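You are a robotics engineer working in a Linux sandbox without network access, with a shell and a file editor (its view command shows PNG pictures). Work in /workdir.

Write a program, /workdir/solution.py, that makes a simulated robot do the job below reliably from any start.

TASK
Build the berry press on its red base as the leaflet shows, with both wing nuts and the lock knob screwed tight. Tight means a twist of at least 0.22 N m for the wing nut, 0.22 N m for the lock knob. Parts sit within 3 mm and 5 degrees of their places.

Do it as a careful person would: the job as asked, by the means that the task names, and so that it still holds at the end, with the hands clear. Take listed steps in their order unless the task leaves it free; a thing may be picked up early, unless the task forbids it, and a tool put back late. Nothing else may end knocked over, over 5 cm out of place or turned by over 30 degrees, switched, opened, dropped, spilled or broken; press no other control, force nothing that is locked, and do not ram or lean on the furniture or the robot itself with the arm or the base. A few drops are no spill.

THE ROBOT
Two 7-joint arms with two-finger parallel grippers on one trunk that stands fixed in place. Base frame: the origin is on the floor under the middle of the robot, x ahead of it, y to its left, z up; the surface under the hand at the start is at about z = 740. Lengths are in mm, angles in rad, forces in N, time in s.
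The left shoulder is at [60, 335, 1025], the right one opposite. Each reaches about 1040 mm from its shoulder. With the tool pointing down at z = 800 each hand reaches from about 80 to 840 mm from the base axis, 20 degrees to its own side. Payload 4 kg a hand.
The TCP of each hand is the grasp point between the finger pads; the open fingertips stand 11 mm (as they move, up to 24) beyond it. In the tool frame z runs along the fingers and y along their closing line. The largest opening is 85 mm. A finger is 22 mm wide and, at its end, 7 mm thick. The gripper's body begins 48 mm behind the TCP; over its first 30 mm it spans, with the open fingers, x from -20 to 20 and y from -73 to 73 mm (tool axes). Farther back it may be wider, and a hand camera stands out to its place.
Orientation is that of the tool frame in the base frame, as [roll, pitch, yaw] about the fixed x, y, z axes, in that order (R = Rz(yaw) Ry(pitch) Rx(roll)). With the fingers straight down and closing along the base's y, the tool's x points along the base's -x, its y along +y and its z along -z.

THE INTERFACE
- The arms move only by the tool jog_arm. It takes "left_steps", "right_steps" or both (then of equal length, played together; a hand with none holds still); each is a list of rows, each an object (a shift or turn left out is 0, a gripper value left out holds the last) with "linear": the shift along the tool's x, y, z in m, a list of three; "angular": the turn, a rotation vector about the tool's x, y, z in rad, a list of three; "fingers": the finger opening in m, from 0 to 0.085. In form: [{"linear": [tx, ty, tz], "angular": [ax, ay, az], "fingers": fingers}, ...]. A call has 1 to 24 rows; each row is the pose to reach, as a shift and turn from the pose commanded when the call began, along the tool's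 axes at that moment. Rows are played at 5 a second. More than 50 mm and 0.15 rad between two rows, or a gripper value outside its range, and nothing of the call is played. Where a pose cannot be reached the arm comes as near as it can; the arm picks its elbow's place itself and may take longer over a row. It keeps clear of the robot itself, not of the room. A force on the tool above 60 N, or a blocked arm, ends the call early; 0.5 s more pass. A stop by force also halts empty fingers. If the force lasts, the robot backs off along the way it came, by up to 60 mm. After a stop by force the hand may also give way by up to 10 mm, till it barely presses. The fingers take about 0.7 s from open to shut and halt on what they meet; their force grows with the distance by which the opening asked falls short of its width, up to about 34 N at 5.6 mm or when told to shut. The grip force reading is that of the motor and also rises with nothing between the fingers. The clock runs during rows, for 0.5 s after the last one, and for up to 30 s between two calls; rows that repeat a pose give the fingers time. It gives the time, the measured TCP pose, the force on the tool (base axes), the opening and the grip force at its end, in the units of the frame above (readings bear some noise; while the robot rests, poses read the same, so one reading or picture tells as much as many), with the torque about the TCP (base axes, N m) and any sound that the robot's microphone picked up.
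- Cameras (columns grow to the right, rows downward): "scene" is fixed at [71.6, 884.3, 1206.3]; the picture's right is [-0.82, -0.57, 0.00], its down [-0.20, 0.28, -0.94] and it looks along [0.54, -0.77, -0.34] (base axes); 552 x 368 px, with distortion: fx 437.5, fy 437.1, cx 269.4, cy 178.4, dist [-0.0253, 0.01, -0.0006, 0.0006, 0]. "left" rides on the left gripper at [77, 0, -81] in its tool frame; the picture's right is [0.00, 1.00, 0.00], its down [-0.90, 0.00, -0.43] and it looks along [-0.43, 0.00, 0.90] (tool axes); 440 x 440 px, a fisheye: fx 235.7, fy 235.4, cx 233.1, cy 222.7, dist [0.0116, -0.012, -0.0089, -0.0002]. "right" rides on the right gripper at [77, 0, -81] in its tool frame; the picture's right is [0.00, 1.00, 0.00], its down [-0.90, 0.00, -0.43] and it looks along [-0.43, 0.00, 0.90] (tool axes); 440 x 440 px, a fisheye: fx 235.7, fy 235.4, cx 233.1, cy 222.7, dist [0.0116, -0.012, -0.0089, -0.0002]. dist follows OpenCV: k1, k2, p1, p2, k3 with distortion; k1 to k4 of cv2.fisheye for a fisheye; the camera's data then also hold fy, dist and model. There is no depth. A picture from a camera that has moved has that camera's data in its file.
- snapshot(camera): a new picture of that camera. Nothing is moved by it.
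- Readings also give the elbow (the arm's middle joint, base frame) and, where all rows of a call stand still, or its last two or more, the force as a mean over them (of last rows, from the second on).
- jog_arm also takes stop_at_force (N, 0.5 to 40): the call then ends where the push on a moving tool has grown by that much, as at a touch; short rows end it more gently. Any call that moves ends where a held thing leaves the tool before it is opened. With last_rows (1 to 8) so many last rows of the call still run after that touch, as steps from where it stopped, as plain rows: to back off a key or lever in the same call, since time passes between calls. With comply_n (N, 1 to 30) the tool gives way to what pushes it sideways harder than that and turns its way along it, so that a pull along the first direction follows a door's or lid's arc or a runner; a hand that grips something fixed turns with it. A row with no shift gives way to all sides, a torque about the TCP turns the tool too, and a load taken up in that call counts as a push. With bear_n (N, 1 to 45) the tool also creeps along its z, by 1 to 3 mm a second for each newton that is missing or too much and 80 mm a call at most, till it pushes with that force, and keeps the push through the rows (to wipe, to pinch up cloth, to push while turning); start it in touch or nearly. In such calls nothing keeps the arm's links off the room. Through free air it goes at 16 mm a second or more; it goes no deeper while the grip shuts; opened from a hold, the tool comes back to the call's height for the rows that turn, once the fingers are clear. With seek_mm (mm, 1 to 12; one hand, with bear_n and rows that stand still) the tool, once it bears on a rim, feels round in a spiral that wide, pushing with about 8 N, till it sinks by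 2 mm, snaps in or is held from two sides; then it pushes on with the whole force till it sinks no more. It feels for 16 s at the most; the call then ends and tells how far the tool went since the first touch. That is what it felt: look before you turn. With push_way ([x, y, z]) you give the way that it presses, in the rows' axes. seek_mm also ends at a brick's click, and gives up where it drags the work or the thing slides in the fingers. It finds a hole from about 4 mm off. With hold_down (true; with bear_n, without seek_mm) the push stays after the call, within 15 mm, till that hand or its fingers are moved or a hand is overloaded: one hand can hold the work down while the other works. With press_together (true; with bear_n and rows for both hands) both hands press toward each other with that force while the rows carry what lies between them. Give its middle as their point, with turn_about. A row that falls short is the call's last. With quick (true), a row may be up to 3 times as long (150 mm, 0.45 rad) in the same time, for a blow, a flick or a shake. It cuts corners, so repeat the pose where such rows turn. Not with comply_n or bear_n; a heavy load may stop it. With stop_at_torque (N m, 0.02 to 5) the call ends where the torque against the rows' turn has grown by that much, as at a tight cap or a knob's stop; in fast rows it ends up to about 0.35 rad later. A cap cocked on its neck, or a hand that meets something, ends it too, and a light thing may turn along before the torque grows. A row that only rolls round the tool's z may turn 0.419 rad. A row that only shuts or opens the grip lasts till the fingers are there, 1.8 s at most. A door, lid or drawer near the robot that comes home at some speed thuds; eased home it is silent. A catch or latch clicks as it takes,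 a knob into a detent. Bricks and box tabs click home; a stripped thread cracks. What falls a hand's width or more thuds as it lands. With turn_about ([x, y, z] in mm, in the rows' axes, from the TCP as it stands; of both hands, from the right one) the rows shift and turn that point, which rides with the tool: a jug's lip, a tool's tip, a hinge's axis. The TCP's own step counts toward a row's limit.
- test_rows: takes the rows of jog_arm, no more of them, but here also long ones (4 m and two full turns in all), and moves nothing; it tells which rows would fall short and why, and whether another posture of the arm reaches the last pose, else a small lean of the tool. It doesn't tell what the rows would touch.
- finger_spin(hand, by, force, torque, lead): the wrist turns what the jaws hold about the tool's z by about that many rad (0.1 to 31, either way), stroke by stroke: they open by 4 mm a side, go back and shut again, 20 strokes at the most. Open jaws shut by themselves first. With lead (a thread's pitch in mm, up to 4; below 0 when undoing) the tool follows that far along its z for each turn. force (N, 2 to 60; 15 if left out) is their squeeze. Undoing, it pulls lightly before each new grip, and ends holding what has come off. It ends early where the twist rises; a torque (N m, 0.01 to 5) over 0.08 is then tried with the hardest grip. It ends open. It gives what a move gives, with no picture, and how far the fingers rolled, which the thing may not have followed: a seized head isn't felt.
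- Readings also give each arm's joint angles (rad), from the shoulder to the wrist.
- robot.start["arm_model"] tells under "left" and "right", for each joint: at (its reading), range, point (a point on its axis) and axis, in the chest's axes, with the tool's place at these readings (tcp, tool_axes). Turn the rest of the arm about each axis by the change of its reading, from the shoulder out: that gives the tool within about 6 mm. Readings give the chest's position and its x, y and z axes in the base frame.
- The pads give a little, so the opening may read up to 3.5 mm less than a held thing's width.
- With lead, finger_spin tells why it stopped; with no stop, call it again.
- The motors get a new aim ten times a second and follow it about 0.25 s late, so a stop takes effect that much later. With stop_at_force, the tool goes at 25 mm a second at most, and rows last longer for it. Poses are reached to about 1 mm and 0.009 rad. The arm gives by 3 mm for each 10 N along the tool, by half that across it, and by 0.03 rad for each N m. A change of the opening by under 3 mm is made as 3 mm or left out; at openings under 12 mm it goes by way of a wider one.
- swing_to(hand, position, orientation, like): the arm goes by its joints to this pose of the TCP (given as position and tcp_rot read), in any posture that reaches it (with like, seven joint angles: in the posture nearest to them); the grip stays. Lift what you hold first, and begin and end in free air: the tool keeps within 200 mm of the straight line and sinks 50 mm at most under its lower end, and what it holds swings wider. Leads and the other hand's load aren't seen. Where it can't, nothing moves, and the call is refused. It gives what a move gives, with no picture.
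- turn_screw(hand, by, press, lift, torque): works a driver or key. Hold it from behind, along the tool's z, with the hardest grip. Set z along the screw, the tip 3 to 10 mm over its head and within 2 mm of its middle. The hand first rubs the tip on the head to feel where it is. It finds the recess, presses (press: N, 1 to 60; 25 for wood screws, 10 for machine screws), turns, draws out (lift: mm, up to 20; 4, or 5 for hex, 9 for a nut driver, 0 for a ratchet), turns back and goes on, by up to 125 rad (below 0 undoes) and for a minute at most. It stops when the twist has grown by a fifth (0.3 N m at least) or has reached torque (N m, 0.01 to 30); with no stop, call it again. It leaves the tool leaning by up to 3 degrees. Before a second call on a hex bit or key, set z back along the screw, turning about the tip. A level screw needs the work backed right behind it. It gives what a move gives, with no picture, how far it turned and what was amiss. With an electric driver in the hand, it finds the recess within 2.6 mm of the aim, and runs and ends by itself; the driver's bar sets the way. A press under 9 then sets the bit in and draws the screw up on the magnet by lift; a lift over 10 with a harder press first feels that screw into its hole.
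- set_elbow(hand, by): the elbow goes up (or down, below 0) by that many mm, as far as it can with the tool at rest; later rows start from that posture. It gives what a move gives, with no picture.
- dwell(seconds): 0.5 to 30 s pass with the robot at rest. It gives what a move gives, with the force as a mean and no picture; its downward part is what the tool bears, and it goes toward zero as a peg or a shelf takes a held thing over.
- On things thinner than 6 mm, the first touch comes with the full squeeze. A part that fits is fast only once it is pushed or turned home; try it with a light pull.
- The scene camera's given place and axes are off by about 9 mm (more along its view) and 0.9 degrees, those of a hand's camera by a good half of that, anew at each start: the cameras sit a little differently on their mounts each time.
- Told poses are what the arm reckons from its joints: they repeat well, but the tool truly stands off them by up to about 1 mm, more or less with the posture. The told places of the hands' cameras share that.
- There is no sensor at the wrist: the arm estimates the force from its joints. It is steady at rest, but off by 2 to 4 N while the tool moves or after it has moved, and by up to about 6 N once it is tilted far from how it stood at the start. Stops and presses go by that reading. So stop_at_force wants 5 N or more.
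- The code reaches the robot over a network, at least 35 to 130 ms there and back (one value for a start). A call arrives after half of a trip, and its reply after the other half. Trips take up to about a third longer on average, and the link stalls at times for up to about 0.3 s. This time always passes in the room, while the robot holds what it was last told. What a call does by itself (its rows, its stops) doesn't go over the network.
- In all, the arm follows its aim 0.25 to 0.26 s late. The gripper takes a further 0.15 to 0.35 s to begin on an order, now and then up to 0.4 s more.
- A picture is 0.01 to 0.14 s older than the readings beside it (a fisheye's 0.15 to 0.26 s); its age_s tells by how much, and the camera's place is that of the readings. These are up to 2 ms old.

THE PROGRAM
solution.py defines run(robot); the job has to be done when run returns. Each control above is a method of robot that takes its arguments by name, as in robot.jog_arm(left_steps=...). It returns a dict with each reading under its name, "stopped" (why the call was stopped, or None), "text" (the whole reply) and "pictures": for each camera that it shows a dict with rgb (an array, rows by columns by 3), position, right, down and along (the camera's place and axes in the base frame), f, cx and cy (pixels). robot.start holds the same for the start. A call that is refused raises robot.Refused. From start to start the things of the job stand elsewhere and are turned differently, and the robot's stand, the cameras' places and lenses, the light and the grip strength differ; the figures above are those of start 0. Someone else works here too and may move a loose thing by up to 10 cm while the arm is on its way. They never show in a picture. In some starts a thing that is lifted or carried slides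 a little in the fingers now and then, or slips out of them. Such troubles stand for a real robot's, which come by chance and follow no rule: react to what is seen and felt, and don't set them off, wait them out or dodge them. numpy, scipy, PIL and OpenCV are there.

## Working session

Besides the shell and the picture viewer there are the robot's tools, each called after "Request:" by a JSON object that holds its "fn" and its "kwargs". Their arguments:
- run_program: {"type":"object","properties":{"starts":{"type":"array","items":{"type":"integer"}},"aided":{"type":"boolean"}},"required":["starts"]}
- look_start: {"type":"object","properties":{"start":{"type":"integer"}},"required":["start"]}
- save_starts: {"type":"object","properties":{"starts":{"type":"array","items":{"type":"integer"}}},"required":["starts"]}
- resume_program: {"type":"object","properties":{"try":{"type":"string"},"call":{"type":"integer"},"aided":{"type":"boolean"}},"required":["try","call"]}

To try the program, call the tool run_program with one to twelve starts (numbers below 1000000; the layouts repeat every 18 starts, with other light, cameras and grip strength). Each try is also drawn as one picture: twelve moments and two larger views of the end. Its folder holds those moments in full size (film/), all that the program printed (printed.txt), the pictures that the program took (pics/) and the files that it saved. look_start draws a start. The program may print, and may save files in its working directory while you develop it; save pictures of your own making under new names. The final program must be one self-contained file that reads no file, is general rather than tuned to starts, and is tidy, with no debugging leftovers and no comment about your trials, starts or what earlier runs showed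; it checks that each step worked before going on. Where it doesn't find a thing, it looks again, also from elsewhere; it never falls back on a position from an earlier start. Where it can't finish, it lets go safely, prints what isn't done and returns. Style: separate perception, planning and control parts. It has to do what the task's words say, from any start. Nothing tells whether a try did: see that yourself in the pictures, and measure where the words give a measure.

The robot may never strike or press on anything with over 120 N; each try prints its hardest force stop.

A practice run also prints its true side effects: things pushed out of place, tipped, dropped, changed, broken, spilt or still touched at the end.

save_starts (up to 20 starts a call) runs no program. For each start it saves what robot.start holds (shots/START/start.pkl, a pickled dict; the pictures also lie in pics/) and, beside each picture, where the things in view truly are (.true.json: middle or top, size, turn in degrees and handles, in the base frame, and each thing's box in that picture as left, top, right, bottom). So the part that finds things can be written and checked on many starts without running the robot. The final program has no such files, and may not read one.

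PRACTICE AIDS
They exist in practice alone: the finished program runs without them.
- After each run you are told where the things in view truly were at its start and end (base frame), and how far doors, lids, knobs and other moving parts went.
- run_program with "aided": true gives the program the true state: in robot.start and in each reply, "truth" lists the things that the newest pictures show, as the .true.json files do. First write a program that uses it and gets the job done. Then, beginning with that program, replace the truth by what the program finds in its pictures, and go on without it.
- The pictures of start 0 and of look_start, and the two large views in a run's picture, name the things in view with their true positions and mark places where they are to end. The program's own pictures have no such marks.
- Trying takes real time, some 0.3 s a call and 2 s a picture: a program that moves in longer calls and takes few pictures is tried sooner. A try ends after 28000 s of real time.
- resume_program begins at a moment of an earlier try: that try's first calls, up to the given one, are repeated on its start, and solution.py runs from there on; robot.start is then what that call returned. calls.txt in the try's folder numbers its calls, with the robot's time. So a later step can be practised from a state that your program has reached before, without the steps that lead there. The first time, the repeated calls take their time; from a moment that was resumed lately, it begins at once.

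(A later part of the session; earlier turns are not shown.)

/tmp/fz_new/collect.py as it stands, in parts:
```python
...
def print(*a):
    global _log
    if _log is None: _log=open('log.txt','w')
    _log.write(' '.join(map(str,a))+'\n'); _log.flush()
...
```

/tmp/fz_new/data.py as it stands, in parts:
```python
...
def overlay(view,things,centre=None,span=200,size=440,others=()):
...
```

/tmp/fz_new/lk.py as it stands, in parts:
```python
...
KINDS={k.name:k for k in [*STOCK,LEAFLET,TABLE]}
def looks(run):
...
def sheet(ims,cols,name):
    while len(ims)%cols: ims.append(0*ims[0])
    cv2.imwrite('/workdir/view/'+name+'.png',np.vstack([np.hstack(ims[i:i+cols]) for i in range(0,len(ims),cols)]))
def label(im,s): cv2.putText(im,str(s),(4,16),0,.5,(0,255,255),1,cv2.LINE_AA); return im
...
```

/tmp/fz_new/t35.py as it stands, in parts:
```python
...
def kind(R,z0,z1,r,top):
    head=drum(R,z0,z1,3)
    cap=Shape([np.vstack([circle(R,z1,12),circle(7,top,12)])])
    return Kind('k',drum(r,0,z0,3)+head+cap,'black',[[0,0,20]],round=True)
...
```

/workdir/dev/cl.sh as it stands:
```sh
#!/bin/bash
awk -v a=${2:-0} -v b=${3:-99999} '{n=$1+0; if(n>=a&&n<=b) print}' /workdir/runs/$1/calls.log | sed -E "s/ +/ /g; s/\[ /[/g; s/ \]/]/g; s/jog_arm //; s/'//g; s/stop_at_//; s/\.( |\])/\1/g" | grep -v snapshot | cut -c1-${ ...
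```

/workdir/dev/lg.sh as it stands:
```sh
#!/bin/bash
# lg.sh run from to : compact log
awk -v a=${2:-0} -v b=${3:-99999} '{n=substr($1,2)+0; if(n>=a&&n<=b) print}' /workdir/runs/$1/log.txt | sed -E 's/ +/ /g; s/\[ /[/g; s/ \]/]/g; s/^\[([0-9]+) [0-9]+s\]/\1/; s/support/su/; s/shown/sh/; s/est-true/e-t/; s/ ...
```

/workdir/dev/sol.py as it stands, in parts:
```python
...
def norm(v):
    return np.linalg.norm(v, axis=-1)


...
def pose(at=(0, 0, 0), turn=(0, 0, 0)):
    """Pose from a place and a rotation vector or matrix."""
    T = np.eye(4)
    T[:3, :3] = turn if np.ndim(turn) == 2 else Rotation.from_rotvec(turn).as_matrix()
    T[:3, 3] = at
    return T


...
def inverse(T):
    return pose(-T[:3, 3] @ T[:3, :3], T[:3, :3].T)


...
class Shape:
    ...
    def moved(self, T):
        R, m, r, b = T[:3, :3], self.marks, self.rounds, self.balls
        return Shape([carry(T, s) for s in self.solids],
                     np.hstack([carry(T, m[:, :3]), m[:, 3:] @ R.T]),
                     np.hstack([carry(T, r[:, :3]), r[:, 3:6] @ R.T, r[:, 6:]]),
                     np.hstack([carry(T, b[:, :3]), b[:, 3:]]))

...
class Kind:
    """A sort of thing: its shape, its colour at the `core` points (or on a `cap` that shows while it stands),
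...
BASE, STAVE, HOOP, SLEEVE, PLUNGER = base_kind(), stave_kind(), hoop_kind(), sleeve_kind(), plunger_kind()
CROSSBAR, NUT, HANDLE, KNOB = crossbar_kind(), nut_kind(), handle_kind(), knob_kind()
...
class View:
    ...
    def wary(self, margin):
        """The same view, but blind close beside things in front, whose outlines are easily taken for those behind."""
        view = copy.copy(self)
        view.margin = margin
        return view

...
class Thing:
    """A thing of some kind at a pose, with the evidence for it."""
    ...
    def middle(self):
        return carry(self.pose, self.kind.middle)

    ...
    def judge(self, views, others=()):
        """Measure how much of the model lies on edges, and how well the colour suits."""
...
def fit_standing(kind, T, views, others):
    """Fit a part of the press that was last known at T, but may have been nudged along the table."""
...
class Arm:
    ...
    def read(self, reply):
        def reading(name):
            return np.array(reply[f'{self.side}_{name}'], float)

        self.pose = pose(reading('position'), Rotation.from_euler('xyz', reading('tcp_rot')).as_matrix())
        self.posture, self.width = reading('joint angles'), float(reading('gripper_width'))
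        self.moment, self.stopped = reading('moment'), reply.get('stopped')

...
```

View /workdir/view/a.png

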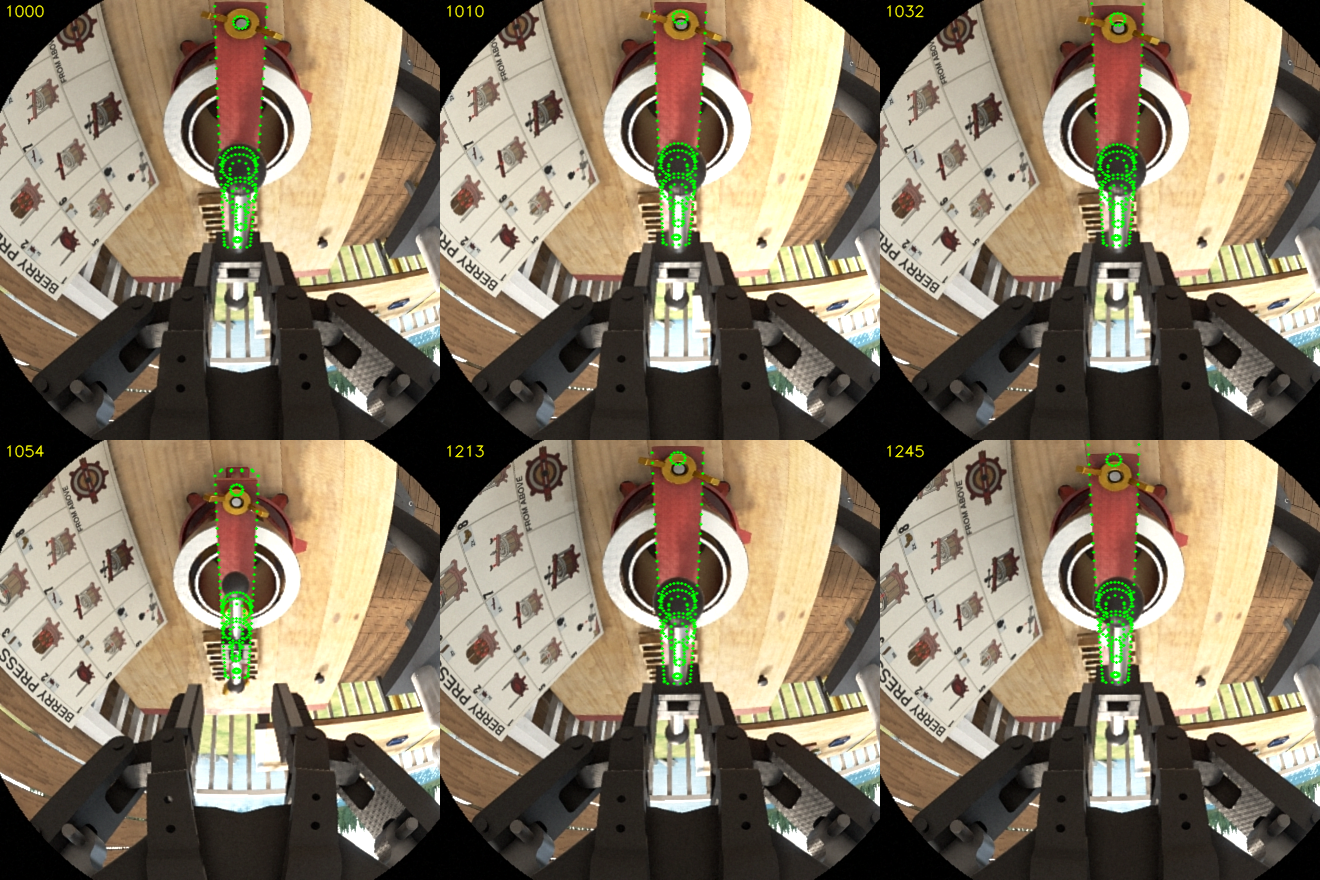

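```bash
cd /workdir; dev/lg.sh 024_start4026 200 250; dev/cl.sh 024_start4026 211 240 200; cat src/e_control.py | sed -n 1,135p
```

```text
203 in hand su 0.76 sh 0.86 moved [0.1 -0 0] turn [-0 0 0] no truth
207 in hand su 0.73 sh 0.86 moved [0.1 -0 -0.1] turn [0 0 -0] no truth
207 press su 0.77 sh 0.32 moved [1.2 0.3 0.8] no truth
213 in hand su 0.33 sh 0.39 moved [-4.3 0 -64.5] turn [0.4 92 0.2] no truth
217 in hand su 0.00 sh 0.00 moved [0 0 0] turn [-0 0 0] no truth
217 press su 0.00 sh 0.00 moved [0 0 0] no truth
220 SEEK 6 
223 in hand su 0.00 sh 0.00 moved [0 0 0] turn [-0 0 0] no truth
227 in hand su 0.00 sh 0.00 moved [0 0 0] turn [-0 0 0] no truth
227 press su 0.00 sh 0.00 moved [0 0 0] no truth
230 SEEK 8 
233 in hand su 0.00 sh 0.00 moved [0 0 0] turn [0 0 0] no truth
234 MISHAP the stave does not go in
235 SET DOWN
236 MISHAP halted on the way (None)
237 SET DOWN
241 in hand su 0.73 sh 0.92 moved [14.5 0.2 43.5] turn [-0.2 -62.7 -0.2] no truth
242 release at [486.1 634 807.2] tool tilt 77 F [-0.9, -1.0, 0.9]
248 MISHAP the stave is not where it was
250 SEARCH NEAR [495.4 619.7 797.5]
211 340.2 dwell {seconds: 0.5} 
213 341.3 dwell {seconds: 0.5} 
214 342.9 l 2 p[730.1 103.6 892.2] F[-3 2.8 8.5] M[-0.03, 0.17, -0.11] w36.1/30.2 q7 -1.267 
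215 344.0 dwell {seconds: 0.5} 
217 345.1 dwell {seconds: 0.5} 
218 349.7 l 13 p[724.2 112.2 908.6] F[0.6 -0.5 0] M[1.53, 1.21, -0.24] w36.1/29.5 q7 -0.026 stopped in row 8 (left hand): the force on the tool passed its limit at 74 N (the readings are from after th
219 350.9 {force: 10} l 16 p[724.4 112.7 908.8] F[0.7 -0.8 -1.9] M[1.03, 0.95, 0.33] w36.1/29.4 q7 -0.028 stopped in row 3 (left hand): the force on the tool changed by as much as was asked; the comma
220 366.0 {bear_n: 8, seek_mm: 6, push_way: [1.0, -0.0, 0.07]} l 3 p[713.4 113.7 912.5] F[-0.1 -1.4 8.5] M[0.43, 0.33, -0.06] w36.1/29.9 q7 -0.077 
221 367.1 dwell {seconds: 0.5} 
223 368.2 dwell {seconds: 0.5} 
224 369.7 l 2 p[714.1 113.8 910.6] F[-1.2 1.5 25.7] M[1.05, 1.59, -0.08] w36.1/29.7 q7 -0.089 
225 370.8 dwell {seconds: 0.5} 
227 371.9 dwell {seconds: 0.5} 
228 373.6 l 8 p[714.8 121.6 921] F[-5.9 4.6 3.2] M[0.42, 0.78, 0.15] w36.1/29.6 q7 0.019 stopped in row 4 (left hand): the force on the tool passed its limit at 73 N (the readings are from after the 
229 374.6 {force: 10} l 13 p[714.6 122.3 920.9] F[-2.5 2.8 1.2] M[0.23, 0.19, -0.17] w36.1/29.7 q7 0.026 stopped in row 2 (left hand): the force on the tool changed by as much as was asked; the comman
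230 391.8 {bear_n: 8, seek_mm: 8, push_way: [1.0, -0.0, -0.09]} l 3 p[710.1 123.8 920.2] F[-2.4 4.1 8.6] M[0.46, 0.4, -0.14] w36.1/30.1 q7 0.033 
231 392.8 dwell {seconds: 0.5} 
233 393.9 dwell {seconds: 0.5} 
234 395.4 l 2 p[711.2 122 918.2] F[-3.3 5.2 31.5] M[1.74, 1.58, -0.26] w36.1/29.8 q7 0.03 
235 396.9 dwell {seconds: 1} 
236 402.1 l 19 p[478.6 228.2 1027.2] F[-1.7 2 1.9] M[0.0, 0.03, 0.32] w36.1/29.6 q7 -1.187 
237 403.6 dwell {seconds: 1} 
238 407.1 l 12 p[499.9 609.1 795.7] F[0.4 -0.4 0.9] M[0.16, 0.12, -0.09] w36.1/29.6 q7 -1.936 
239 408.1 dwell {seconds: 0.5} 


# ======================================================================================
# Control: the arms, their travel through the room, and looking around
# ======================================================================================

class Mishap(Exception):
    """A step went wrong; it can be tried again."""


class Load:
    """A thing in a hand: its pose in the tool frame, the width that is held, the opening that frees it,
    and the tool's pose when it was taken."""

    def __init__(self, kind, held, width, opening, taken_at):
        self.kind, self.held, self.width, self.opening, self.taken_at = kind, held, width, opening, taken_at

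    @property
    def grasp(self):
        return Grasps([inverse(self.held)], [self.width], [self.opening], [0.0])


class Arm:
    """One arm: its readings, its camera, and what it holds. Moves start from the measured pose."""

    def __init__(self, robot, side):
        self.robot, self.side, self.chain = robot, side, Chain(robot.start, side)
        self.mount, self.gain = CAMERA, np.ones(3)
        self.load, self.parked = None, False
        self.read(robot.start)

    def read(self, reply):
        def reading(name):
            return np.array(reply[f'{self.side}_{name}'], float)

        self.pose = pose(reading('position'), Rotation.from_euler('xyz', reading('tcp_rot')).as_matrix())
        self.posture, self.width = reading('joint angles'), float(reading('gripper_width'))
        self.moment, self.stopped = reading('moment'), reply.get('stopped')

    @property
    def load_points(self):
        if not self.load:
            return np.zeros((0, 3))
        skin = self.load.kind.skin
        return carry(self.load.held, skin[::len(skin) // 200 + 1])

    @property
    def carried(self):
        return Thing(self.load.kind, self.pose @ self.load.held)

    @property
    def holds(self):
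        return bool(self.load) and self.width > 0.4 * self.load.width

    def jog(self, moves, fingers=None, **options):
        """One call of rows, given as poses in the tool frame; tells whether it ran to its end."""
        rows = [{'linear': (T[:3, 3] / 1000).tolist(), 'angular': turn_between(np.eye(4), T).tolist()} for T in moves]
        for row in rows if fingers is not None else ():
            row['fingers'] = float(min(fingers, 85)) / 1000
        try:
            self.read(self.robot.jog_arm(**{f'{self.side}_steps': rows}, **options))
        except self.robot.Refused as refusal:
            raise Mishap(f'the move was refused ({refusal})') from None
        return not self.stopped

    def play(self, path, fingers=None, **options):
        """Jog through the poses; tells whether the hand got to the last one."""
        for part in np.array_split(path, (len(path) + 23) // 24) if len(path) else ():
            if not self.jog(inverse(self.pose) @ part, fingers, **options):
                return False
            if norm((self.pose - part[-1])[:3, 3]) > 6.5:
                return False
        return True

    def go(self, goal, step=STEP, **options):
        return self.play(stepped([self.pose, goal], step, TURN), **options)

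    def roll(self, angle, step=ROLL, **options):
        """Turn the hand about its fingers' axis."""
        angles = np.linspace(0, angle, int(abs(angle) / step) + 2)[1:]
        return self.jog([pose(turn=Z * a) for a in angles], **options)

    def grip(self, width):
        for _ in range(3):
            before = self.width
            self.jog([np.eye(4)] * 2, width)
            if abs(self.width - width) < 2 or abs(self.width - before) < 1:
                break

    def seek(self, radius):
        """Press the load down and feel round for the hole that it belongs in."""
        self.jog([np.eye(4)] * 3, bear_n=8, seek_mm=radius, push_way=(-Z @ self.pose[:3, :3]).tolist())

    def swing(self, goal, posture, halvings=3):
        """Go to a pose by the joints, in shorter legs where that is refused; tells whether the hand got there."""
        R = goal[:3, :3]
        angles = [np.arctan2(R[2, 1], R[2, 2]), np.arctan2(-R[2, 0], np.hypot(R[0, 0], R[1, 0])), np.arctan2(R[1, 0], R[0, 0])]
        try:
            self.read(self.robot.swing_to(hand=self.side, position=goal[:3, 3].tolist(), orientation=[float(a) for a in angles],
                                          like=posture.tolist()))
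        except self.robot.Refused as refusal:
            self.stopped, half = str(refusal), (self.posture + posture) / 2
            legs = (self.chain.forward(half[None])[0][0], half), (goal, posture)
            return halvings > 0 and all(self.swing(*leg, halvings - 1) for leg in legs)
        return not self.stopped

    def rest(self, seconds=0.5):
        self.read(self.robot.dwell(seconds=seconds))

    def picture(self):
        self.rest()
        return self.robot.snapshot(camera=self.side)['pictures'][self.side]

    def view_of(self, picture, tool, width):
        view = View(picture, camera_pose(picture, tool, self.mount), [(round(width), tool)])
        view.gain = self.gain
        return view

    def look(self):
        return self.view_of(self.picture(), self.pose, self.width)


class Crew:
    """Both arms; one works while the other is parked."""

    def __init__(self, robot):
        self.arms = [Arm(robot, side) for side in SIDES]
        self.room = Room(guess_table(robot.start['pictures'].values()), self.arms)

    def travel(self, arm, goal, posture, onward=(), fingers=None):
        for other in self.arms:
            if other is not arm:
                self.park(other)
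        arm.parked = False
        self.follow(arm, goal, posture, onward, fingers)
```

```bash
cd /workdir/dev; cat > r14.py <<'E'
from lk import *
cv2.setNumThreads(1)
def assembled(things):
    back=inverse(things[0].pose)
    return Kind('press', sum((t.kind.shape.moved(back@t.pose) for t in things[1:]), things[0].kind.shape), 'red', things[0].kind.core)
for run in sorted(glob.glob('/workdir/runs/024_*')):
  run=run.split('/')[-1]
  log=open(f'/workdir/runs/{run}/log.txt').read().splitlines()
  calls=[int(l.split()[0][1:]) for l in log if ' press support' in l]
  n0=[int(l.split()[0][1:]) for l in log if 'STATE wing nut' in l][-1]
  out=[]
  for L in [L for L in looks(run) if L['call'] in calls and L['call']>n0][:(4 if '4018' not in run else 6)]:
    v=L['view']; th=L['things']; bar=[t for t in th if t.kind is CROSSBAR][0]; base=[t for t in th if t.kind is BASE][0]
    nuts=[t for t in th if t.kind is NUT]
    held=[Thing(KINDS[L['load'][0]],L['tool']@L['load'][1])] if L['load'] else []
    a=fit_standing(CROSSBAR,bar.pose,[v],[t for t in th if t is not bar]+held)
    parts=[bar,base,*nuts]
    b=fit_standing(assembled(parts),bar.pose,[v],[t for t in th if t not in parts]+held)
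    c=fit_standing(assembled(parts),bar.pose,[v.wary(6)],[t for t in th if t not in parts]+held)
    f=lambda t:str(np.round((inverse(bar.pose)@t.pose)[:2,3],1))+f'{t.support:.2f}'
    out.append(f"{L['call']} {f(a)} {f(b)} {f(c)}")
  print(run[-4:],' | '.join(out))
E
python3 r14.py
```

```text
4017 949 [ 0.2 -1.7]0.57 [ 0.1 -1.6]0.59 [ 0.1 -1.6]0.61 | 980 [-0.1  1.4]0.66 [-0.1  1.4]0.57 [-0.1  1.5]0.57 | 996 [ 1.2 -0.6]0.65 [0.6 0.2]0.53 [0.8 0.2]0.53 | 1118 [ 0.  -0.6]0.63 [-0.8  0.3]0.56 [-0.7  0.3]0.55
4018 1000 [3.8 0. ]0.63 [-0.8  0.3]0.73 [-0.8  0.3]0.81 | 1010 [0.1 0.4]0.61 [-1.6  0.6]0.52 [-1.6  0.5]0.54 | 1020 [ 0.9 -0.3]0.67 [-4.6 -0.3]0.76 [-4.6 -0.3]0.81 | 1032 [1.1 0.2]0.61 [-2.8  0.4]0.52 [-2.8  0.4]0.55 | 1042 [ 0.2 -0.4]0.58 [-6.7 -0.1]0.71 [-4.  -0.3]0.52 | 1213 [5.5 0.1]0.52 [-3.9  0.2]0.50 [-6.7  0.2]0.81
4020 1106 [0.9 1. ]0.72 [0.  0.8]0.70 [-0.1  0.8]0.73 | 1137 [-1.3 -0.5]0.65 [-2.7 -0.8]0.65 [-2.7 -0.8]0.66 | 1153 [1.6 0.4]0.80 [0.1 0.3]0.71 [0.  0.2]0.73 | 1274 [-1.  -0.7]0.67 [-1.1 -0.8]0.68 [-1.2 -0.8]0.67
4024 840 [-0.4 -0.2]0.69 [ 1.1 -0.1]0.67 [ 1. -0.]0.72 | 876 [-0.2  1.3]0.62 [1.1 1. ]0.69 [1.2 1. ]0.70 | 892 [ 1.4 -0.8]0.65 [ 2.2 -1.1]0.68 [ 2.3 -1.1]0.69 | 1012 [-2.   0.2]0.54 [ 0.4 -0.1]0.68 [ 0.4 -0.1]0.68
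4026 971 [-0.2 -0.4]0.70 [0.2 0.5]0.59 [0.6 0.3]0.61 | 1001 [-1.3 -0.3]0.70 [-0.5  0.2]0.63 [-0.5  0.3]0.63 | 1016 [-0.5  0.1]0.76 [2.7 1.2]0.63 [2.8 1.2]0.63 | 1137 [ 2.9 -0.3]0.69 [2.8 1.3]0.64 [2.7 1.4]0.64
4027 840 [-0.2 -1.1]0.63 [-0.2 -0.8]0.62 [-0.2 -0.7]0.65 | 871 [-1.   1.2]0.64 [0.2 1.7]0.60 [0.2 1.7]0.59 | 889 [ 0.8 -0.4]0.63 [1.9 0.8]0.64 [1.8 0.8]0.64 | 1011 [ 1.  -0.4]0.66 [0.9 1.1]0.64 [0.9 1.1]0.64
4028 842 [ 0.8 -0.3]0.68 [ 0.9 -0.3]0.68 [ 1.1 -0.3]0.69 | 873 [-0.2  1. ]0.67 [-0.4  0.9]0.67 [-0.3  0.9]0.68 | 889 [-0.5 -1.7]0.66 [ 0.3 -1.4]0.66 [ 0.4 -1.4]0.65 | 1011 [-0.9 -0.4]0.64 [ 0.1 -0.2]0.65 [ 0.1 -0.2]0.66
4029 930 [ 1.7 -1.3]0.64 [ 0.8 -1.2]0.54 [ 0.7 -1. ]0.57 | 961 [-1.   1.3]0.60 [-1.5  1.4]0.68 [-1.5  1.4]0.68 | 976 [-0.4 -0.9]0.59 [-0.3 -0.3]0.67 [-0.4 -0.4]0.67 | 1127 [ 0.8 -0.1]0.70 [0.3 0.3]0.69 [0.3 0.4]0.69
4030 957 [-0.3 -0.6]0.56 [ 0.5 -0.6]0.47 [ 0.6 -0.6]0.49 | 987 [-0.2 -0.3]0.58 [-0.2 -0.3]0.52 [-0.2 -0.3]0.52 | 1009 [1.2 0.5]0.60 [-0.2  1.2]0.49 [-0.2  1.1]0.50 | 1129 [-0.9 -0.1]0.62 [-1.1  0.9]0.50 [-1.1  0.9]0.50
4031 833 [ 0.4 -0.8]0.77 [-0.1 -1. ]0.77 [-0.1 -1. ]0.82 | 864 [0.  0.4]0.64 [-0.2  0.4]0.68 [-0.2  0.4]0.69 | 879 [-0.5  0.6]0.67 [-0.8 -0.1]0.61 [-0.8 -0.1]0.61 | 1003 [1.4 0. ]0.70 [-0.1 -0.9]0.61 [-0.1 -0.9]0.61
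4033 824 [ 1.6 -0.4]0.66 [-0.3 -0.6]0.68 [-0.4 -0.7]0.69 | 855 [1.  0.5]0.67 [-0.2  0.5]0.70 [-0.2  0.5]0.71 | 870 [-0.8  0.3]0.73 [-3.1  0.2]0.71 [-3.   0.1]0.72 | 986 [-1.6  0.6]0.59 [-1.9 -0.1]0.69 [-1.9 -0.1]0.70
4041 805 [-0.2 -0.3]0.70 [-0.1  0.3]0.57 [-0.1  0.1]0.59 | 836 [-1.3 -0.8]0.63 [ 0.4 -0.5]0.59 [-0.2 -0.4]0.61 | 851 [1.  0.9]0.70 [1.9 1.7]0.60 [2.  1.5]0.60 | 973 [ 0.5 -0.5]0.56 [0.3 1. ]0.61 [0.3 1. ]0.61
```

```bash
cd /workdir/dev; cat > r15.py <<'E'
from lk import *
cv2.setNumThreads(1)
Ls=[L for L in looks('024_start4026') if L['call'] in (207,213,241)]
ims=[]
for L in Ls:
    v=L['view']; t=Thing(STAVE,L['tool']@L['load'][1]); t.judge([v.wary(6)],L['things']); print(L['call'],t.support,t.shown)
    ims.append(label(overlay(v,[t]),L['call']))
sheet(ims,3,'a')
TRUE={4026:(705,132),4027:(624,-29),4028:(638,-90),4029:(625,19),4030:(493,463),4031:(538,-10),4017:(624,-30),4018:(670,-106),4020:(662,-52),4024:(436,-506),4033:(629,13),4041:(676,77)}
def assembled(things):
    back=inverse(things[0].pose)
    return Kind('press', sum((t.kind.shape.moved(back@t.pose) for t in things[1:]), things[0].kind.shape), 'red', things[0].kind.core)
E=[]
for s,tr in TRUE.items():
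  run=f'024_start{s}'
  log=open(f'/workdir/runs/{run}/log.txt').read().splitlines()
  calls=[int(l.split()[0][1:]) for l in log if ' press support' in l]
  n0=[int(l.split()[0][1:]) for l in log if 'STATE wing nut' in l][-1]
  first=None
  for L in [L for L in looks(run) if L['call'] in calls and L['call']>n0][:4]:
    v=L['view']; th=L['things']; bar=[t for t in th if t.kind is CROSSBAR][0]; base=[t for t in th if t.kind is BASE][0]
    if first is None: first=bar.pose
    ch=first@inverse(bar.pose)
    for t in th:
        if norm((t.middle-bar.middle)[:2])<120 and t is not bar: t.pose=ch@t.pose
    bar.pose=first
    on=[t for t in th if t.kind in (NUT,HANDLE) and t.middle[2]>900]
    held=[Thing(KINDS[L['load'][0]],L['tool']@L['load'][1])] if L['load'] else []
    row=[first[:2,3]-tr]
    for parts in ([bar],[bar,*on],[bar,*[t for t in on if t.kind is NUT]],[bar,base,*on]):
      for w in (0,6):
        b=fit_standing(assembled(parts),bar.pose,[v.wary(w)],[t for t in th if t not in parts]+held)
        row.append(b.pose[:2,3]-tr)
    E.append(np.array(row)@first[:2,:2])
E=np.array(E); np.set_printoptions(precision=2)
print('prior, bar, bar wary, +on, wary, +nuts, wary, +base, wary'); print('rms',np.sqrt((E**2).mean(0)).T); print('max',abs(E).max(0).T)
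E
python3 r15.py
```

```text
207 0.7287833459024442 0.8615384615384616
213 0.0 0.0
241 0.18528572575539978 1.0
prior, bar, bar wary, +on, wary, +nuts, wary, +base, wary
rms [[0.88 1.06 1.02 1.08 1.09 1.12 1.1  1.04 1.07]
 [0.67 0.6  0.59 0.67 0.65 0.76 0.74 0.68 0.66]]
max [[1.89 3.65 3.43 2.29 2.34 2.38 2.42 2.55 2.53]
 [1.36 1.69 1.68 1.49 1.49 1.7  1.71 1.37 1.39]]
```

View /workdir/view/a.png

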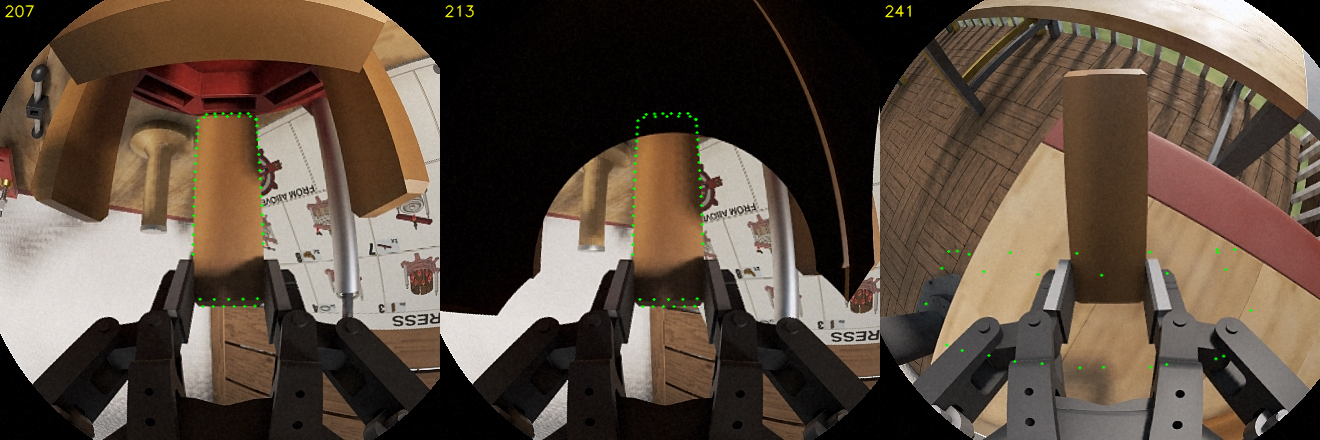

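```bash
cd /workdir; n=$(grep "STATE crossbar" runs/024_start4020/log.txt | sed -E 's/^\[([0-9]+).*/\1/'); dev/lg.sh 024_start4020 $n | head -34 | cut -c1-120; echo; grep -n -B3 -A7 "MISHAP the wing nut is not seated" runs/024_start4030/log.txt | sed -E 's/ +/ /g' | cut -c1-150; grep -A4 -B3 "halted" runs/024_start4017/log.txt | sed -E 's/ +/ /g' | cut -c1-250
```

```text
644 on seat su 0.75 sh 0.96 views 1 misfit 0.21 moved [-0.9 -0.7 0.1] no truth
644 STATE crossbar cpu 112
644 FETCH wing nut at [539.6 -492.5 749.2] right tilt 0 w 43.6 cost 3.5 direct True moves 2 [0 0 3]
648 confirm moved 1.4 turn 0.5 no truth
658 in hand su 0.73 sh 0.96 moved [0.5 0.5 -0.6] turn [0.1 0.2 -0.7] no truth
663 in hand su 0.70 sh 0.98 moved [-0.1 -0 -0.1] turn [-0 0 -0.1] no truth
663 press su 0.60 sh 0.18 moved [-2.2 -1 0.1] no truth
667 SEEK 4 it sank and bears again, or i
670 in hand su 0.67 sh 0.67 moved [-0.4 0.1 -0.1] turn [-0 0.1 0.1] no truth
670 release at [761.8 -26.6 965.1] tool tilt 90 F [-2.0, -2.2, 0.1]
676 on seat su 0.73 sh 0.91 views 1 misfit 0.35 moved [0.5 1.3 -0.7] no truth
676 TWIST ('right', 21, array([0.4, 0.9, 0 , 0.7, 0 , 1.2, -0]))
681 press su 0.61 sh 0.19 moved [1.6 0.1 0.1] no truth
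681 on thread score 0.71 sh 1.00 moved [0.7 0.4 0] no truth
766 WRENCH False calls 7 no truth
774 WRENCH False calls 5 no truth
821 turns 9.6 DOUBT
824 press su 0.65 sh 0.52 moved [1.8 1.4 -0.1] no truth
824 on thread score 0.69 sh 1.00 moved [0.5 0 -8.3] no truth
824 MISHAP the wing nut is not screwed home
824 TWIST ('right', 18, array([0.4, 1 , -0 , 0.5, 0 , 1.3, 0.8]))
828 press su 0.63 sh 0.31 moved [-0.4 -2.1 -0.1] no truth
828 on thread score 0.66 sh 1.00 moved [0.2 1.7 -5.6] no truth
847 WRENCH False calls 8 no truth
860 WRENCH True calls 9 no truth
861 turns 10.2
864 press su 0.64 sh 0.60 moved [0.1 0 0.1] no truth
864 on thread score 0.71 sh 1.00 moved [0.2 0.8 -7.9] no truth
864 STATE wing nut cpu 119
864 FETCH wing nut at [725.5 -499.2 749.2] right tilt 0 w 43.6 cost 3.8 direct True moves 2 [0 0 3]
868 confirm moved 1.8 turn 0.1 no truth
878 in hand su 0.70 sh 0.96 moved [0.3 0.5 -0.5] turn [0.1 -0.2 -0.4] no truth
881 MISHAP halted on the way (stopped (right hand): the held thing left the tool; the commanded pose is now the measured
882 SEARCH NEAR [473.1 -105.4 962.7]

180-[775 1330s] release at [467.8 356.4 967. ] tool tilt 90 F [3.1, -4.8, -0.3]
181-[781 1337s] on seat support 0.35 shown 0.89 views 1 misfit 1.95 moved [ 0.6 -1.9 -3.3] no truth
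182-[787 1348s] on seat support 0.22 shown 0.98 views 3 misfit 0.37 moved [-0.9 -0.2 -0.9] no truth
183:[787 1348s] MISHAP the wing nut is not seated
184-[787 1348s] SEARCH NEAR [466.6 357.3 966. ]
185-[801 1380s] missing {}
186-[801 1380s] FETCH wing nut at [438.1 305. 749.3] left tilt 0 w 42.0 cost 2.7 direct True moves 2 [0. 0. 3.]
187-[805 1390s] confirm moved 0.7 turn 1.3 no truth
188-[816 1404s] in hand support 0.66 shown 0.95 moved [-2.3 0.8 2.7] turn [ 0.7 0.2 -0.1] no truth
189-[822 1421s] in hand support 0.55 shown 0.96 moved [ 0.1 -0.1 0. ] turn [ 0. 0.1 -0. ] no truth
190-[822 1421s] press support 0.56 shown 0.39 moved [1.4 2.3 0.3] no truth
[80 162s] confirm moved 0.5 turn 0.3 no truth
[90 176s] in hand support 0.75 shown 0.86 moved [0.2 0.7 0.7] turn [ 0.1 -0. -0.1] no truth
[90 176s] SET DOWN
[92 183s] MISHAP halted on the way (stopped in row 12 (right hand): the held thing left the tool; the commanded pose is now the measured one)
[93 184s] SEARCH NEAR [470.3 470.9 918.4]
[107 210s] missing {}
[107 210s] HEMMED stave [659.6 134.2 751. ]
[107 210s] SHOVE stave at [659.6 134.2 751. ] left tilt 20 slide [-25.9 10.7 0. ] to [647.8 140.7 751. ]
--
[313 542s] on seat support 0.80 shown 0.83 views 1 misfit 0.18 moved [-0. 0.2 0.5] no truth
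[313 542s] STATE stave cpu 79
[313 542s] FETCH stave at [558.2 417.1 758. ] left tilt 60 w 12 cost 2.2 direct True moves 2 [0. 0. 3.]
[321 563s] MISHAP halted on the way (it found no way there; nothing moved)
[321 563s] FETCH stave at [558.2 417.1 758. ] left tilt 40 w 12 cost 3.2 direct True moves 2 [0. 0. 3.]
[325 571s] confirm moved 0.8 turn 0.1 no truth
[335 583s] in hand support 0.66 shown 0.92 moved [-0.7 0.5 -0.4] turn [ 0.2 0.2 -0. ] no truth
[339 591s] in hand support 0.62 shown 0.92 moved [ 0.3 -0. 0.2] turn [-0. 0. 0.] no truth
```

```bash
cd /workdir; dev/cl.sh 024_start4020 759 800 125 | sed -E 's/ q7.*stopped/ STOP/; s/ q7.*//; s/F\[[^]]*\] //' ; echo; dev/cl.sh 024_start4020 836 861 125 | sed -E 's/ q7.*stopped/ STOP/; s/ q7.*//; s/F\[[^]]*\] //'
```

```text
759 1253.9 r 3 p[756.2 -29.7 978.3] M[0.28, -0.15, 0.2] w25.9/0.0
760 1254.8 r 2 p[756.3 -29.7 978.7] M[0.28, -0.12, 0.18] w25.9/0.0
761 1255.8 r 2 p[756.3 -29.4 978.8] M[0.25, -0.04, 0.2] w25.9/0.0
762 1256.8 r 2 p[756.1 -29.4 979.5] M[0.12, -0.31, 0.14] w25.9/0.0
763 1257.8 r 2 p[756.2 -28.4 978.6] M[0.33, -0.17, 0.42] w26.4/0.6
764 1258.8 r 2 p[756 -27.9 978.9] M[0.32, -0.31, 0.37] w28.3/3.4
765 1260.2 r 2 p[750.4 -24.3 976.9] M[0.4, -0.01, 0.44] w20.4/10.6
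766 1262.3 r 2 p[750.5 -24.6 976.8] M[0.2, -0.05, 0.27] w34.3/0.0
767 1263.6 r 1 p[755.2 -27.2 978.9] M[0.08, 0.08, 0.71] w28.8/16.1
768 1266.1 {torque: 0.36} r 3 p[753.9 -23.6 979.6] M[0.25, -0.2, 0.17] w25.7/1.7 STOP in row 3 (
769 1267.5 r 4 p[757.7 -29.7 978.7] M[0.03, -0.27, 0.08] w24.7/0.1
770 1268.5 r 2 p[757.6 -29.6 979] M[0.06, -0.24, 0.07] w24.7/0.1
771 1269.5 r 2 p[757.4 -29.5 978.8] M[0.06, -0.09, 0.03] w25.2/0.3
772 1270.4 r 2 p[756.9 -28.9 978.8] M[0.1, -0.2, 0.34] w26.9/3.2
773 1271.4 r 2 p[756.8 -28.2 979] M[0.26, -0.04, 0.27] w28.1/5.1
774 1272.8 r 2 p[757.6 -29.8 978.9] M[0.03, -0.1, 0.22] w34.8/0.2
775 1274.1 r 1 p[755.8 -27.5 979.3] M[0.19, 0.05, 0.23] w26.4/3.4
776 1275.1 {torque: 0.36} r 2 p[753.8 -24.3 980.2] M[0.23, 0.0, 0.47] w26.4/3.9
777 1276.7 r 3 p[755.7 -28 979.2] M[0.24, -0.17, 0.16] w24.7/0.3 STOP in row 3 (right hand): the h
778 1278.2 r 1 p[743.3 -33.2 1012] M[0.1, -0.08, 0.17] w24.7/0.0
779 1283.1 r 10 p[743.7 -33.3 1012.4] M[0.13, -0.18, -0.03] w24.7/0.0
780 1283.9 r 1 p[744.3 -34 1013.6] M[0.02, -0.12, 0.01] w24.7/0.0
781 1286.1 {force: 12} r 4 p[756.7 -29.5 977.1] M[0.07, -0.03, 0.19] w24.7/0.0
782 1291.7 {torque: 0.36} r 23 p[755.1 -24.4 979.1] M[0.54, -0.11, 0.43] w26.9/3.5
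783 1293.2 r 3 p[755.2 -28.1 979.1] M[0.0, 0.25, 0.13] w24.7/0.0 STOP in row 3 (right hand): the 
784 1294.7 r 1 p[743.3 -33.4 1011.8] M[0.25, 0.04, 0.22] w24.7/0.1
785 1299.0 r 10 p[742.9 -33.6 1012] M[0.01, -0.04, 0.09] w24.7/0.1
786 1300.5 r 1 p[744.6 -34.2 1013.3] M[0.0, -0.08, 0.15] w24.7/0.0
787 1302.5 {force: 12} r 4 p[756.7 -29.5 978.5] M[0.09, 0.07, 0.23] w24.7/0.0
788 1307.7 {torque: 0.36} r 23 p[754.8 -24.1 979.5] M[0.5, -0.22, 0.39] w25.9/3.3
789 1309.3 r 3 p[755.4 -28 979.4] M[0.24, -0.05, 0.1] w24.7/0.1 STOP in row 3 (right hand): the 
790 1310.8 r 1 p[743 -33.4 1011.7] M[0.13, -0.09, 0.24] w24.7/0.0
791 1315.2 r 10 p[743.6 -32.8 1012.5] M[0.17, -0.28, 0.19] w24.7/0.0
792 1316.0 r 1 p[744.6 -35.2 1012.4] M[0.06, -0.19, 0.03] w24.7/0.1
793 1318.1 {force: 12} r 4 p[756.6 -29.5 979.2] M[0.01, -0.02, 0.15] w24.7/0.0
794 1324.0 {torque: 0.36} r 23 p[754.8 -24.2 979.2] M[0.46, -0.21, 0.37] w25.9/2.2
795 1325.2 r 3 p[756.2 -29.4 978.8] M[0.12, -0.16, 0.18] w25.2/0.9
796 1326.0 r 1 p[745.8 -40.1 1010] M[0.26, 0.02, 0.22] w24.7/0.0
797 1330.9 r 10 p[745.8 -39.8 1012.2] M[0.18, -0.13, 0.22] w24.7/0.1
798 1331.7 r 1 p[744.8 -33.9 1012] M[0.32, -0.11, 0.18] w24.7/0.2
799 1333.7 {force: 12} r 4 p[756.6 -29.7 979] M[-0.12, -0.21, 0.1] w24.7/0.1
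800 1339.7 {torque: 0.36} r 23 p[754.9 -25.3 980.1] M[0.18, 0.02, 0.47] w26.4/2.9

836 1418.8 r 1 p[751.1 -37.6 1013] M[0.16, -0.06, 0.07] w24.7/0.2
837 1420.8 {force: 12} r 4 p[760.8 -30.2 979.4] M[0.26, -0.19, 0.12] w25.2/1.4
838 1423.3 {torque: 0.36} r 23 p[757.9 -27 978.9] M[0.15, -0.02, 0.14] w25.7/1.3 STOP in row 10 (ri
839 1424.7 r 4 p[762.7 -35 979.2] M[-0.09, -0.08, -0.03] w24.7/0.0
840 1425.7 r 2 p[762.9 -35.2 978.3] M[-0.06, -0.09, 0.03] w24.7/0.1
841 1426.8 r 2 p[763 -35.8 978.2] M[0.08, -0.2, 0.05] w24.7/0.0
842 1427.8 r 2 p[762.7 -34.7 978.5] M[-0.05, -0.07, 0.19] w24.7/0.1
843 1428.8 r 2 p[763.9 -34.8 978.7] M[0.12, -0.12, 0.19] w25.2/0.7
844 1429.8 r 2 p[763.7 -34 978.5] M[0.18, -0.2, 0.19] w25.7/2.0
845 1430.8 r 2 p[763.9 -32.8 978.5] M[0.38, -0.05, 0.42] w25.9/3.1
846 1431.7 r 2 p[763.8 -32.3 978.6] M[0.27, 0.11, 0.4] w28.1/5.3
847 1433.5 r 2 p[763.9 -32.3 978.6] M[0.27, 0.14, 0.19] w34.1/0.0
848 1434.8 r 1 p[763.1 -33.2 981.1] M[0.08, -0.24, 0.29] w27.6/4.9
849 1435.8 {torque: 0.36} r 15 p[763.8 -34.1 982.2] M[0.11, -0.25, 0.17] w26.4/6.1 STOP in row 3 (r
850 1437.2 r 4 p[759.5 -30.6 977.8] M[0.12, 0.01, 0.29] w25.7/0.1 STOP in row 4 (right hand): the h
851 1437.9 r 1 p[761.1 -32.3 977.9] M[0.04, -0.12, 0.29] w25.7/0.1
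852 1438.9 r 2 p[761.1 -32.5 978.4] M[-0.01, -0.11, 0.26] w25.7/0.1
853 1439.9 r 2 p[760.8 -32.2 979.1] M[0.07, -0.07, 0.22] w25.7/0.1
854 1440.9 r 2 p[760.3 -31.8 978.2] M[0.25, -0.08, 0.24] w25.7/0.0
855 1441.8 r 2 p[761.2 -31.7 978.6] M[0.14, -0.18, 0.12] w25.7/0.1
856 1442.8 r 2 p[761.3 -31.7 979.1] M[0.09, -0.09, 0.23] w25.7/0.1
857 1443.8 r 2 p[761.2 -31 979.1] M[0.04, -0.21, 0.21] w25.9/0.9
858 1444.8 r 2 p[761.4 -30.3 978.9] M[0.15, -0.26, 0.42] w26.9/2.5
859 1446.5 r 2 p[760 -29.3 978.9] M[-0.18, 0.0, 1.07] w27.1/18.6
860 1448.7 r 2 p[760 -28.5 979.2] M[0.06, -0.15, 0.11] w33.6/0.0
861 1449.8 r 3 p[748.6 -37.2 1021] M[0.11, 0.1, 0.17] w33.6/0.0
```

```bash
cd /workdir; dev/lg.sh 024_start4030 750 781 | cut -c1-120; dev/cl.sh 024_start4030 766 778 150 | sed -E 's/ q7 [-0-9.]+//'; grep -n "^SEATS" -B22 -A32 src/d_planning.py | sed -E 's/^[0-9]+[-:]//'
```

```text
751 missing {}
751 FETCH wing nut at [687.4 201.8 749.3] left tilt 0 w 42.0 cost 4.7 direct True moves 2 [0 0 3]
755 confirm moved 0.8 turn 2.2 no truth
766 in hand su 0.55 sh 0.98 moved [-0.3 1 1] turn [0.2 -0.1 0.9] no truth
770 in hand su 0.49 sh 0.98 moved [-0.1 -0 0.1] turn [0.1 0.1 0.1] no truth
770 press su 0.45 sh 0.18 moved [-1.3 -3.2 0.2] no truth
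775 release at [467.8 356.4 967] tool tilt 90 F [3.1, -4.8, -0.3]
781 on seat su 0.35 sh 0.89 views 1 misfit 1.95 moved [0.6 -1.9 -3.3] no truth
766 1316.6 dwell {seconds: 0.5} 
767 1321.9 l 21 p[466.4 347.9 992] F[3.3 -5.5 -1.3] M[0.27, -0.05, 0.99] w42.8/39.1 
768 1323.0 dwell {seconds: 0.5} 
770 1324.3 dwell {seconds: 0.5} 
771 1325.9 l 2 p[465 344.4 985.4] F[3.1 -6.2 -1.2] M[0.31, 0.06, 1.01] w42.8/38.7 
772 1327.8 {force: 10} l 6 p[465.7 343 974.7] F[3.2 -4.9 -0.4] M[0.16, 0.09, 0.89] w30.8/0.1 stopped in row 6 (left hand): the held thing lef
773 1328.9 dwell {seconds: 0.5} 
775 1330.2 dwell {seconds: 0.5} 
776 1331.8 l 2 p[465.7 343 974.8] F[3.2 -4.9 -0.4] M[0.14, 0.09, 0.9] w54.0/0.0 
777 1333.4 {force: 15} l 4 p[460.9 319.2 974.5] F[1.1 -4.7 0.9] M[0.04, 0.16, 0.48] w54.0/0.1 
778 1334.5 l 2 p[449.3 269.2 974.9] F[3.5 -4.6 1.1] M[0.1, 0.16, 0.86] w54.0/0.0 
    return Grasps(*zip(*rows))


def turns_of(kind):
    """The turns of a thing in itself that leave it as good for a grasp or a seat."""
    return np.array([pose(turn=Z * k * np.pi / 12) @ twin for k in range(24 if kind.round else 1) for twin in kind.twins])


class Seat:
    """Where a part goes: `on` what, how high over that thing's origin, how far above this it first
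    meets the press (`entry`) and is clear of it all round, and where the hand may let go (the first is best)."""

    def __init__(self, on, height, entry, releases, clear=None):
        self.on, self.height, self.entry, self.releases = on, height, entry, releases
        self.clear = clear or entry + HOVER

    def places(self, seats, costs):
        """The poses in which to let go over these seats, their costs, and the rise from there to the hover."""
        places = np.concatenate([shifted(seats, Z * release) for release in self.releases])
        return places, np.concatenate([costs + k for k in range(len(self.releases))]), self.clear - self.releases[0]


SEATS = {STAVE: Seat(BASE, 97.5, 23, (13, 15.5), 128), HOOP: Seat(BASE, 136, 19, (7, 10)), SLEEVE: Seat(BASE, 40, 119, (5, 9)),
         PLUNGER: Seat(BASE, 40, 125, (1,)), CROSSBAR: Seat(BASE, BAR_HEIGHT, 28, (1,)), NUT: Seat(BASE, 213.75, 4.25, (0.5,)),
         HANDLE: Seat(CROSSBAR, 70, 29, (1,)), KNOB: Seat(CROSSBAR, 95.5, 3.5, (0.5,))}
PARTS = list(SEATS)


def seats_of(kind, carrier):
    if kind is STAVE:
        spots = [pose(turn=Z * k * np.pi / 4) @ pose(X * SLOT_RADIUS) for k in range(8)]
    elif kind is NUT:
        spots = [pose(X * x, Z * k * np.pi / 8) for x in (POST_X, -POST_X) for k in range(8)]
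    else:
        spots = [np.eye(4)]
    return shifted(carrier.pose @ np.array(spots), Z * SEATS[kind].height)


class Twist:
    """How a nut or knob is turned: how far it sinks, the height of its centre when it is down, the fingers' opening,
    how far their tips may pass that centre, the hand's possible rolls, and half a stroke.
    A fork turns about the tool's axis and is lifted between strokes; a grip turns about the thread's."""

    def __init__(self, sink, centre, opening, depths, rolls, window, fork):
        self.sink, self.centre, self.opening = sink, centre, opening
        self.depths, self.rolls, self.window, self.fork = depths, rolls, window, fork

    def turned(self, tool, centre, angle):
        return turned(tool, angle * (tool[:3, 2] if self.fork else -Z), centre)

    def rehearsal(self, tool, centre):
        """Poses that stand for all that the hand does."""
        there = [self.turned(tool, centre, angle) for angle in np.linspace(-self.window, self.window, 13)]
        back = [backed(T, 36 * self.fork) for T in there]
        return np.array(there[6:] + back[::-1] + there[:7] + [backed(tool, 45)])
```

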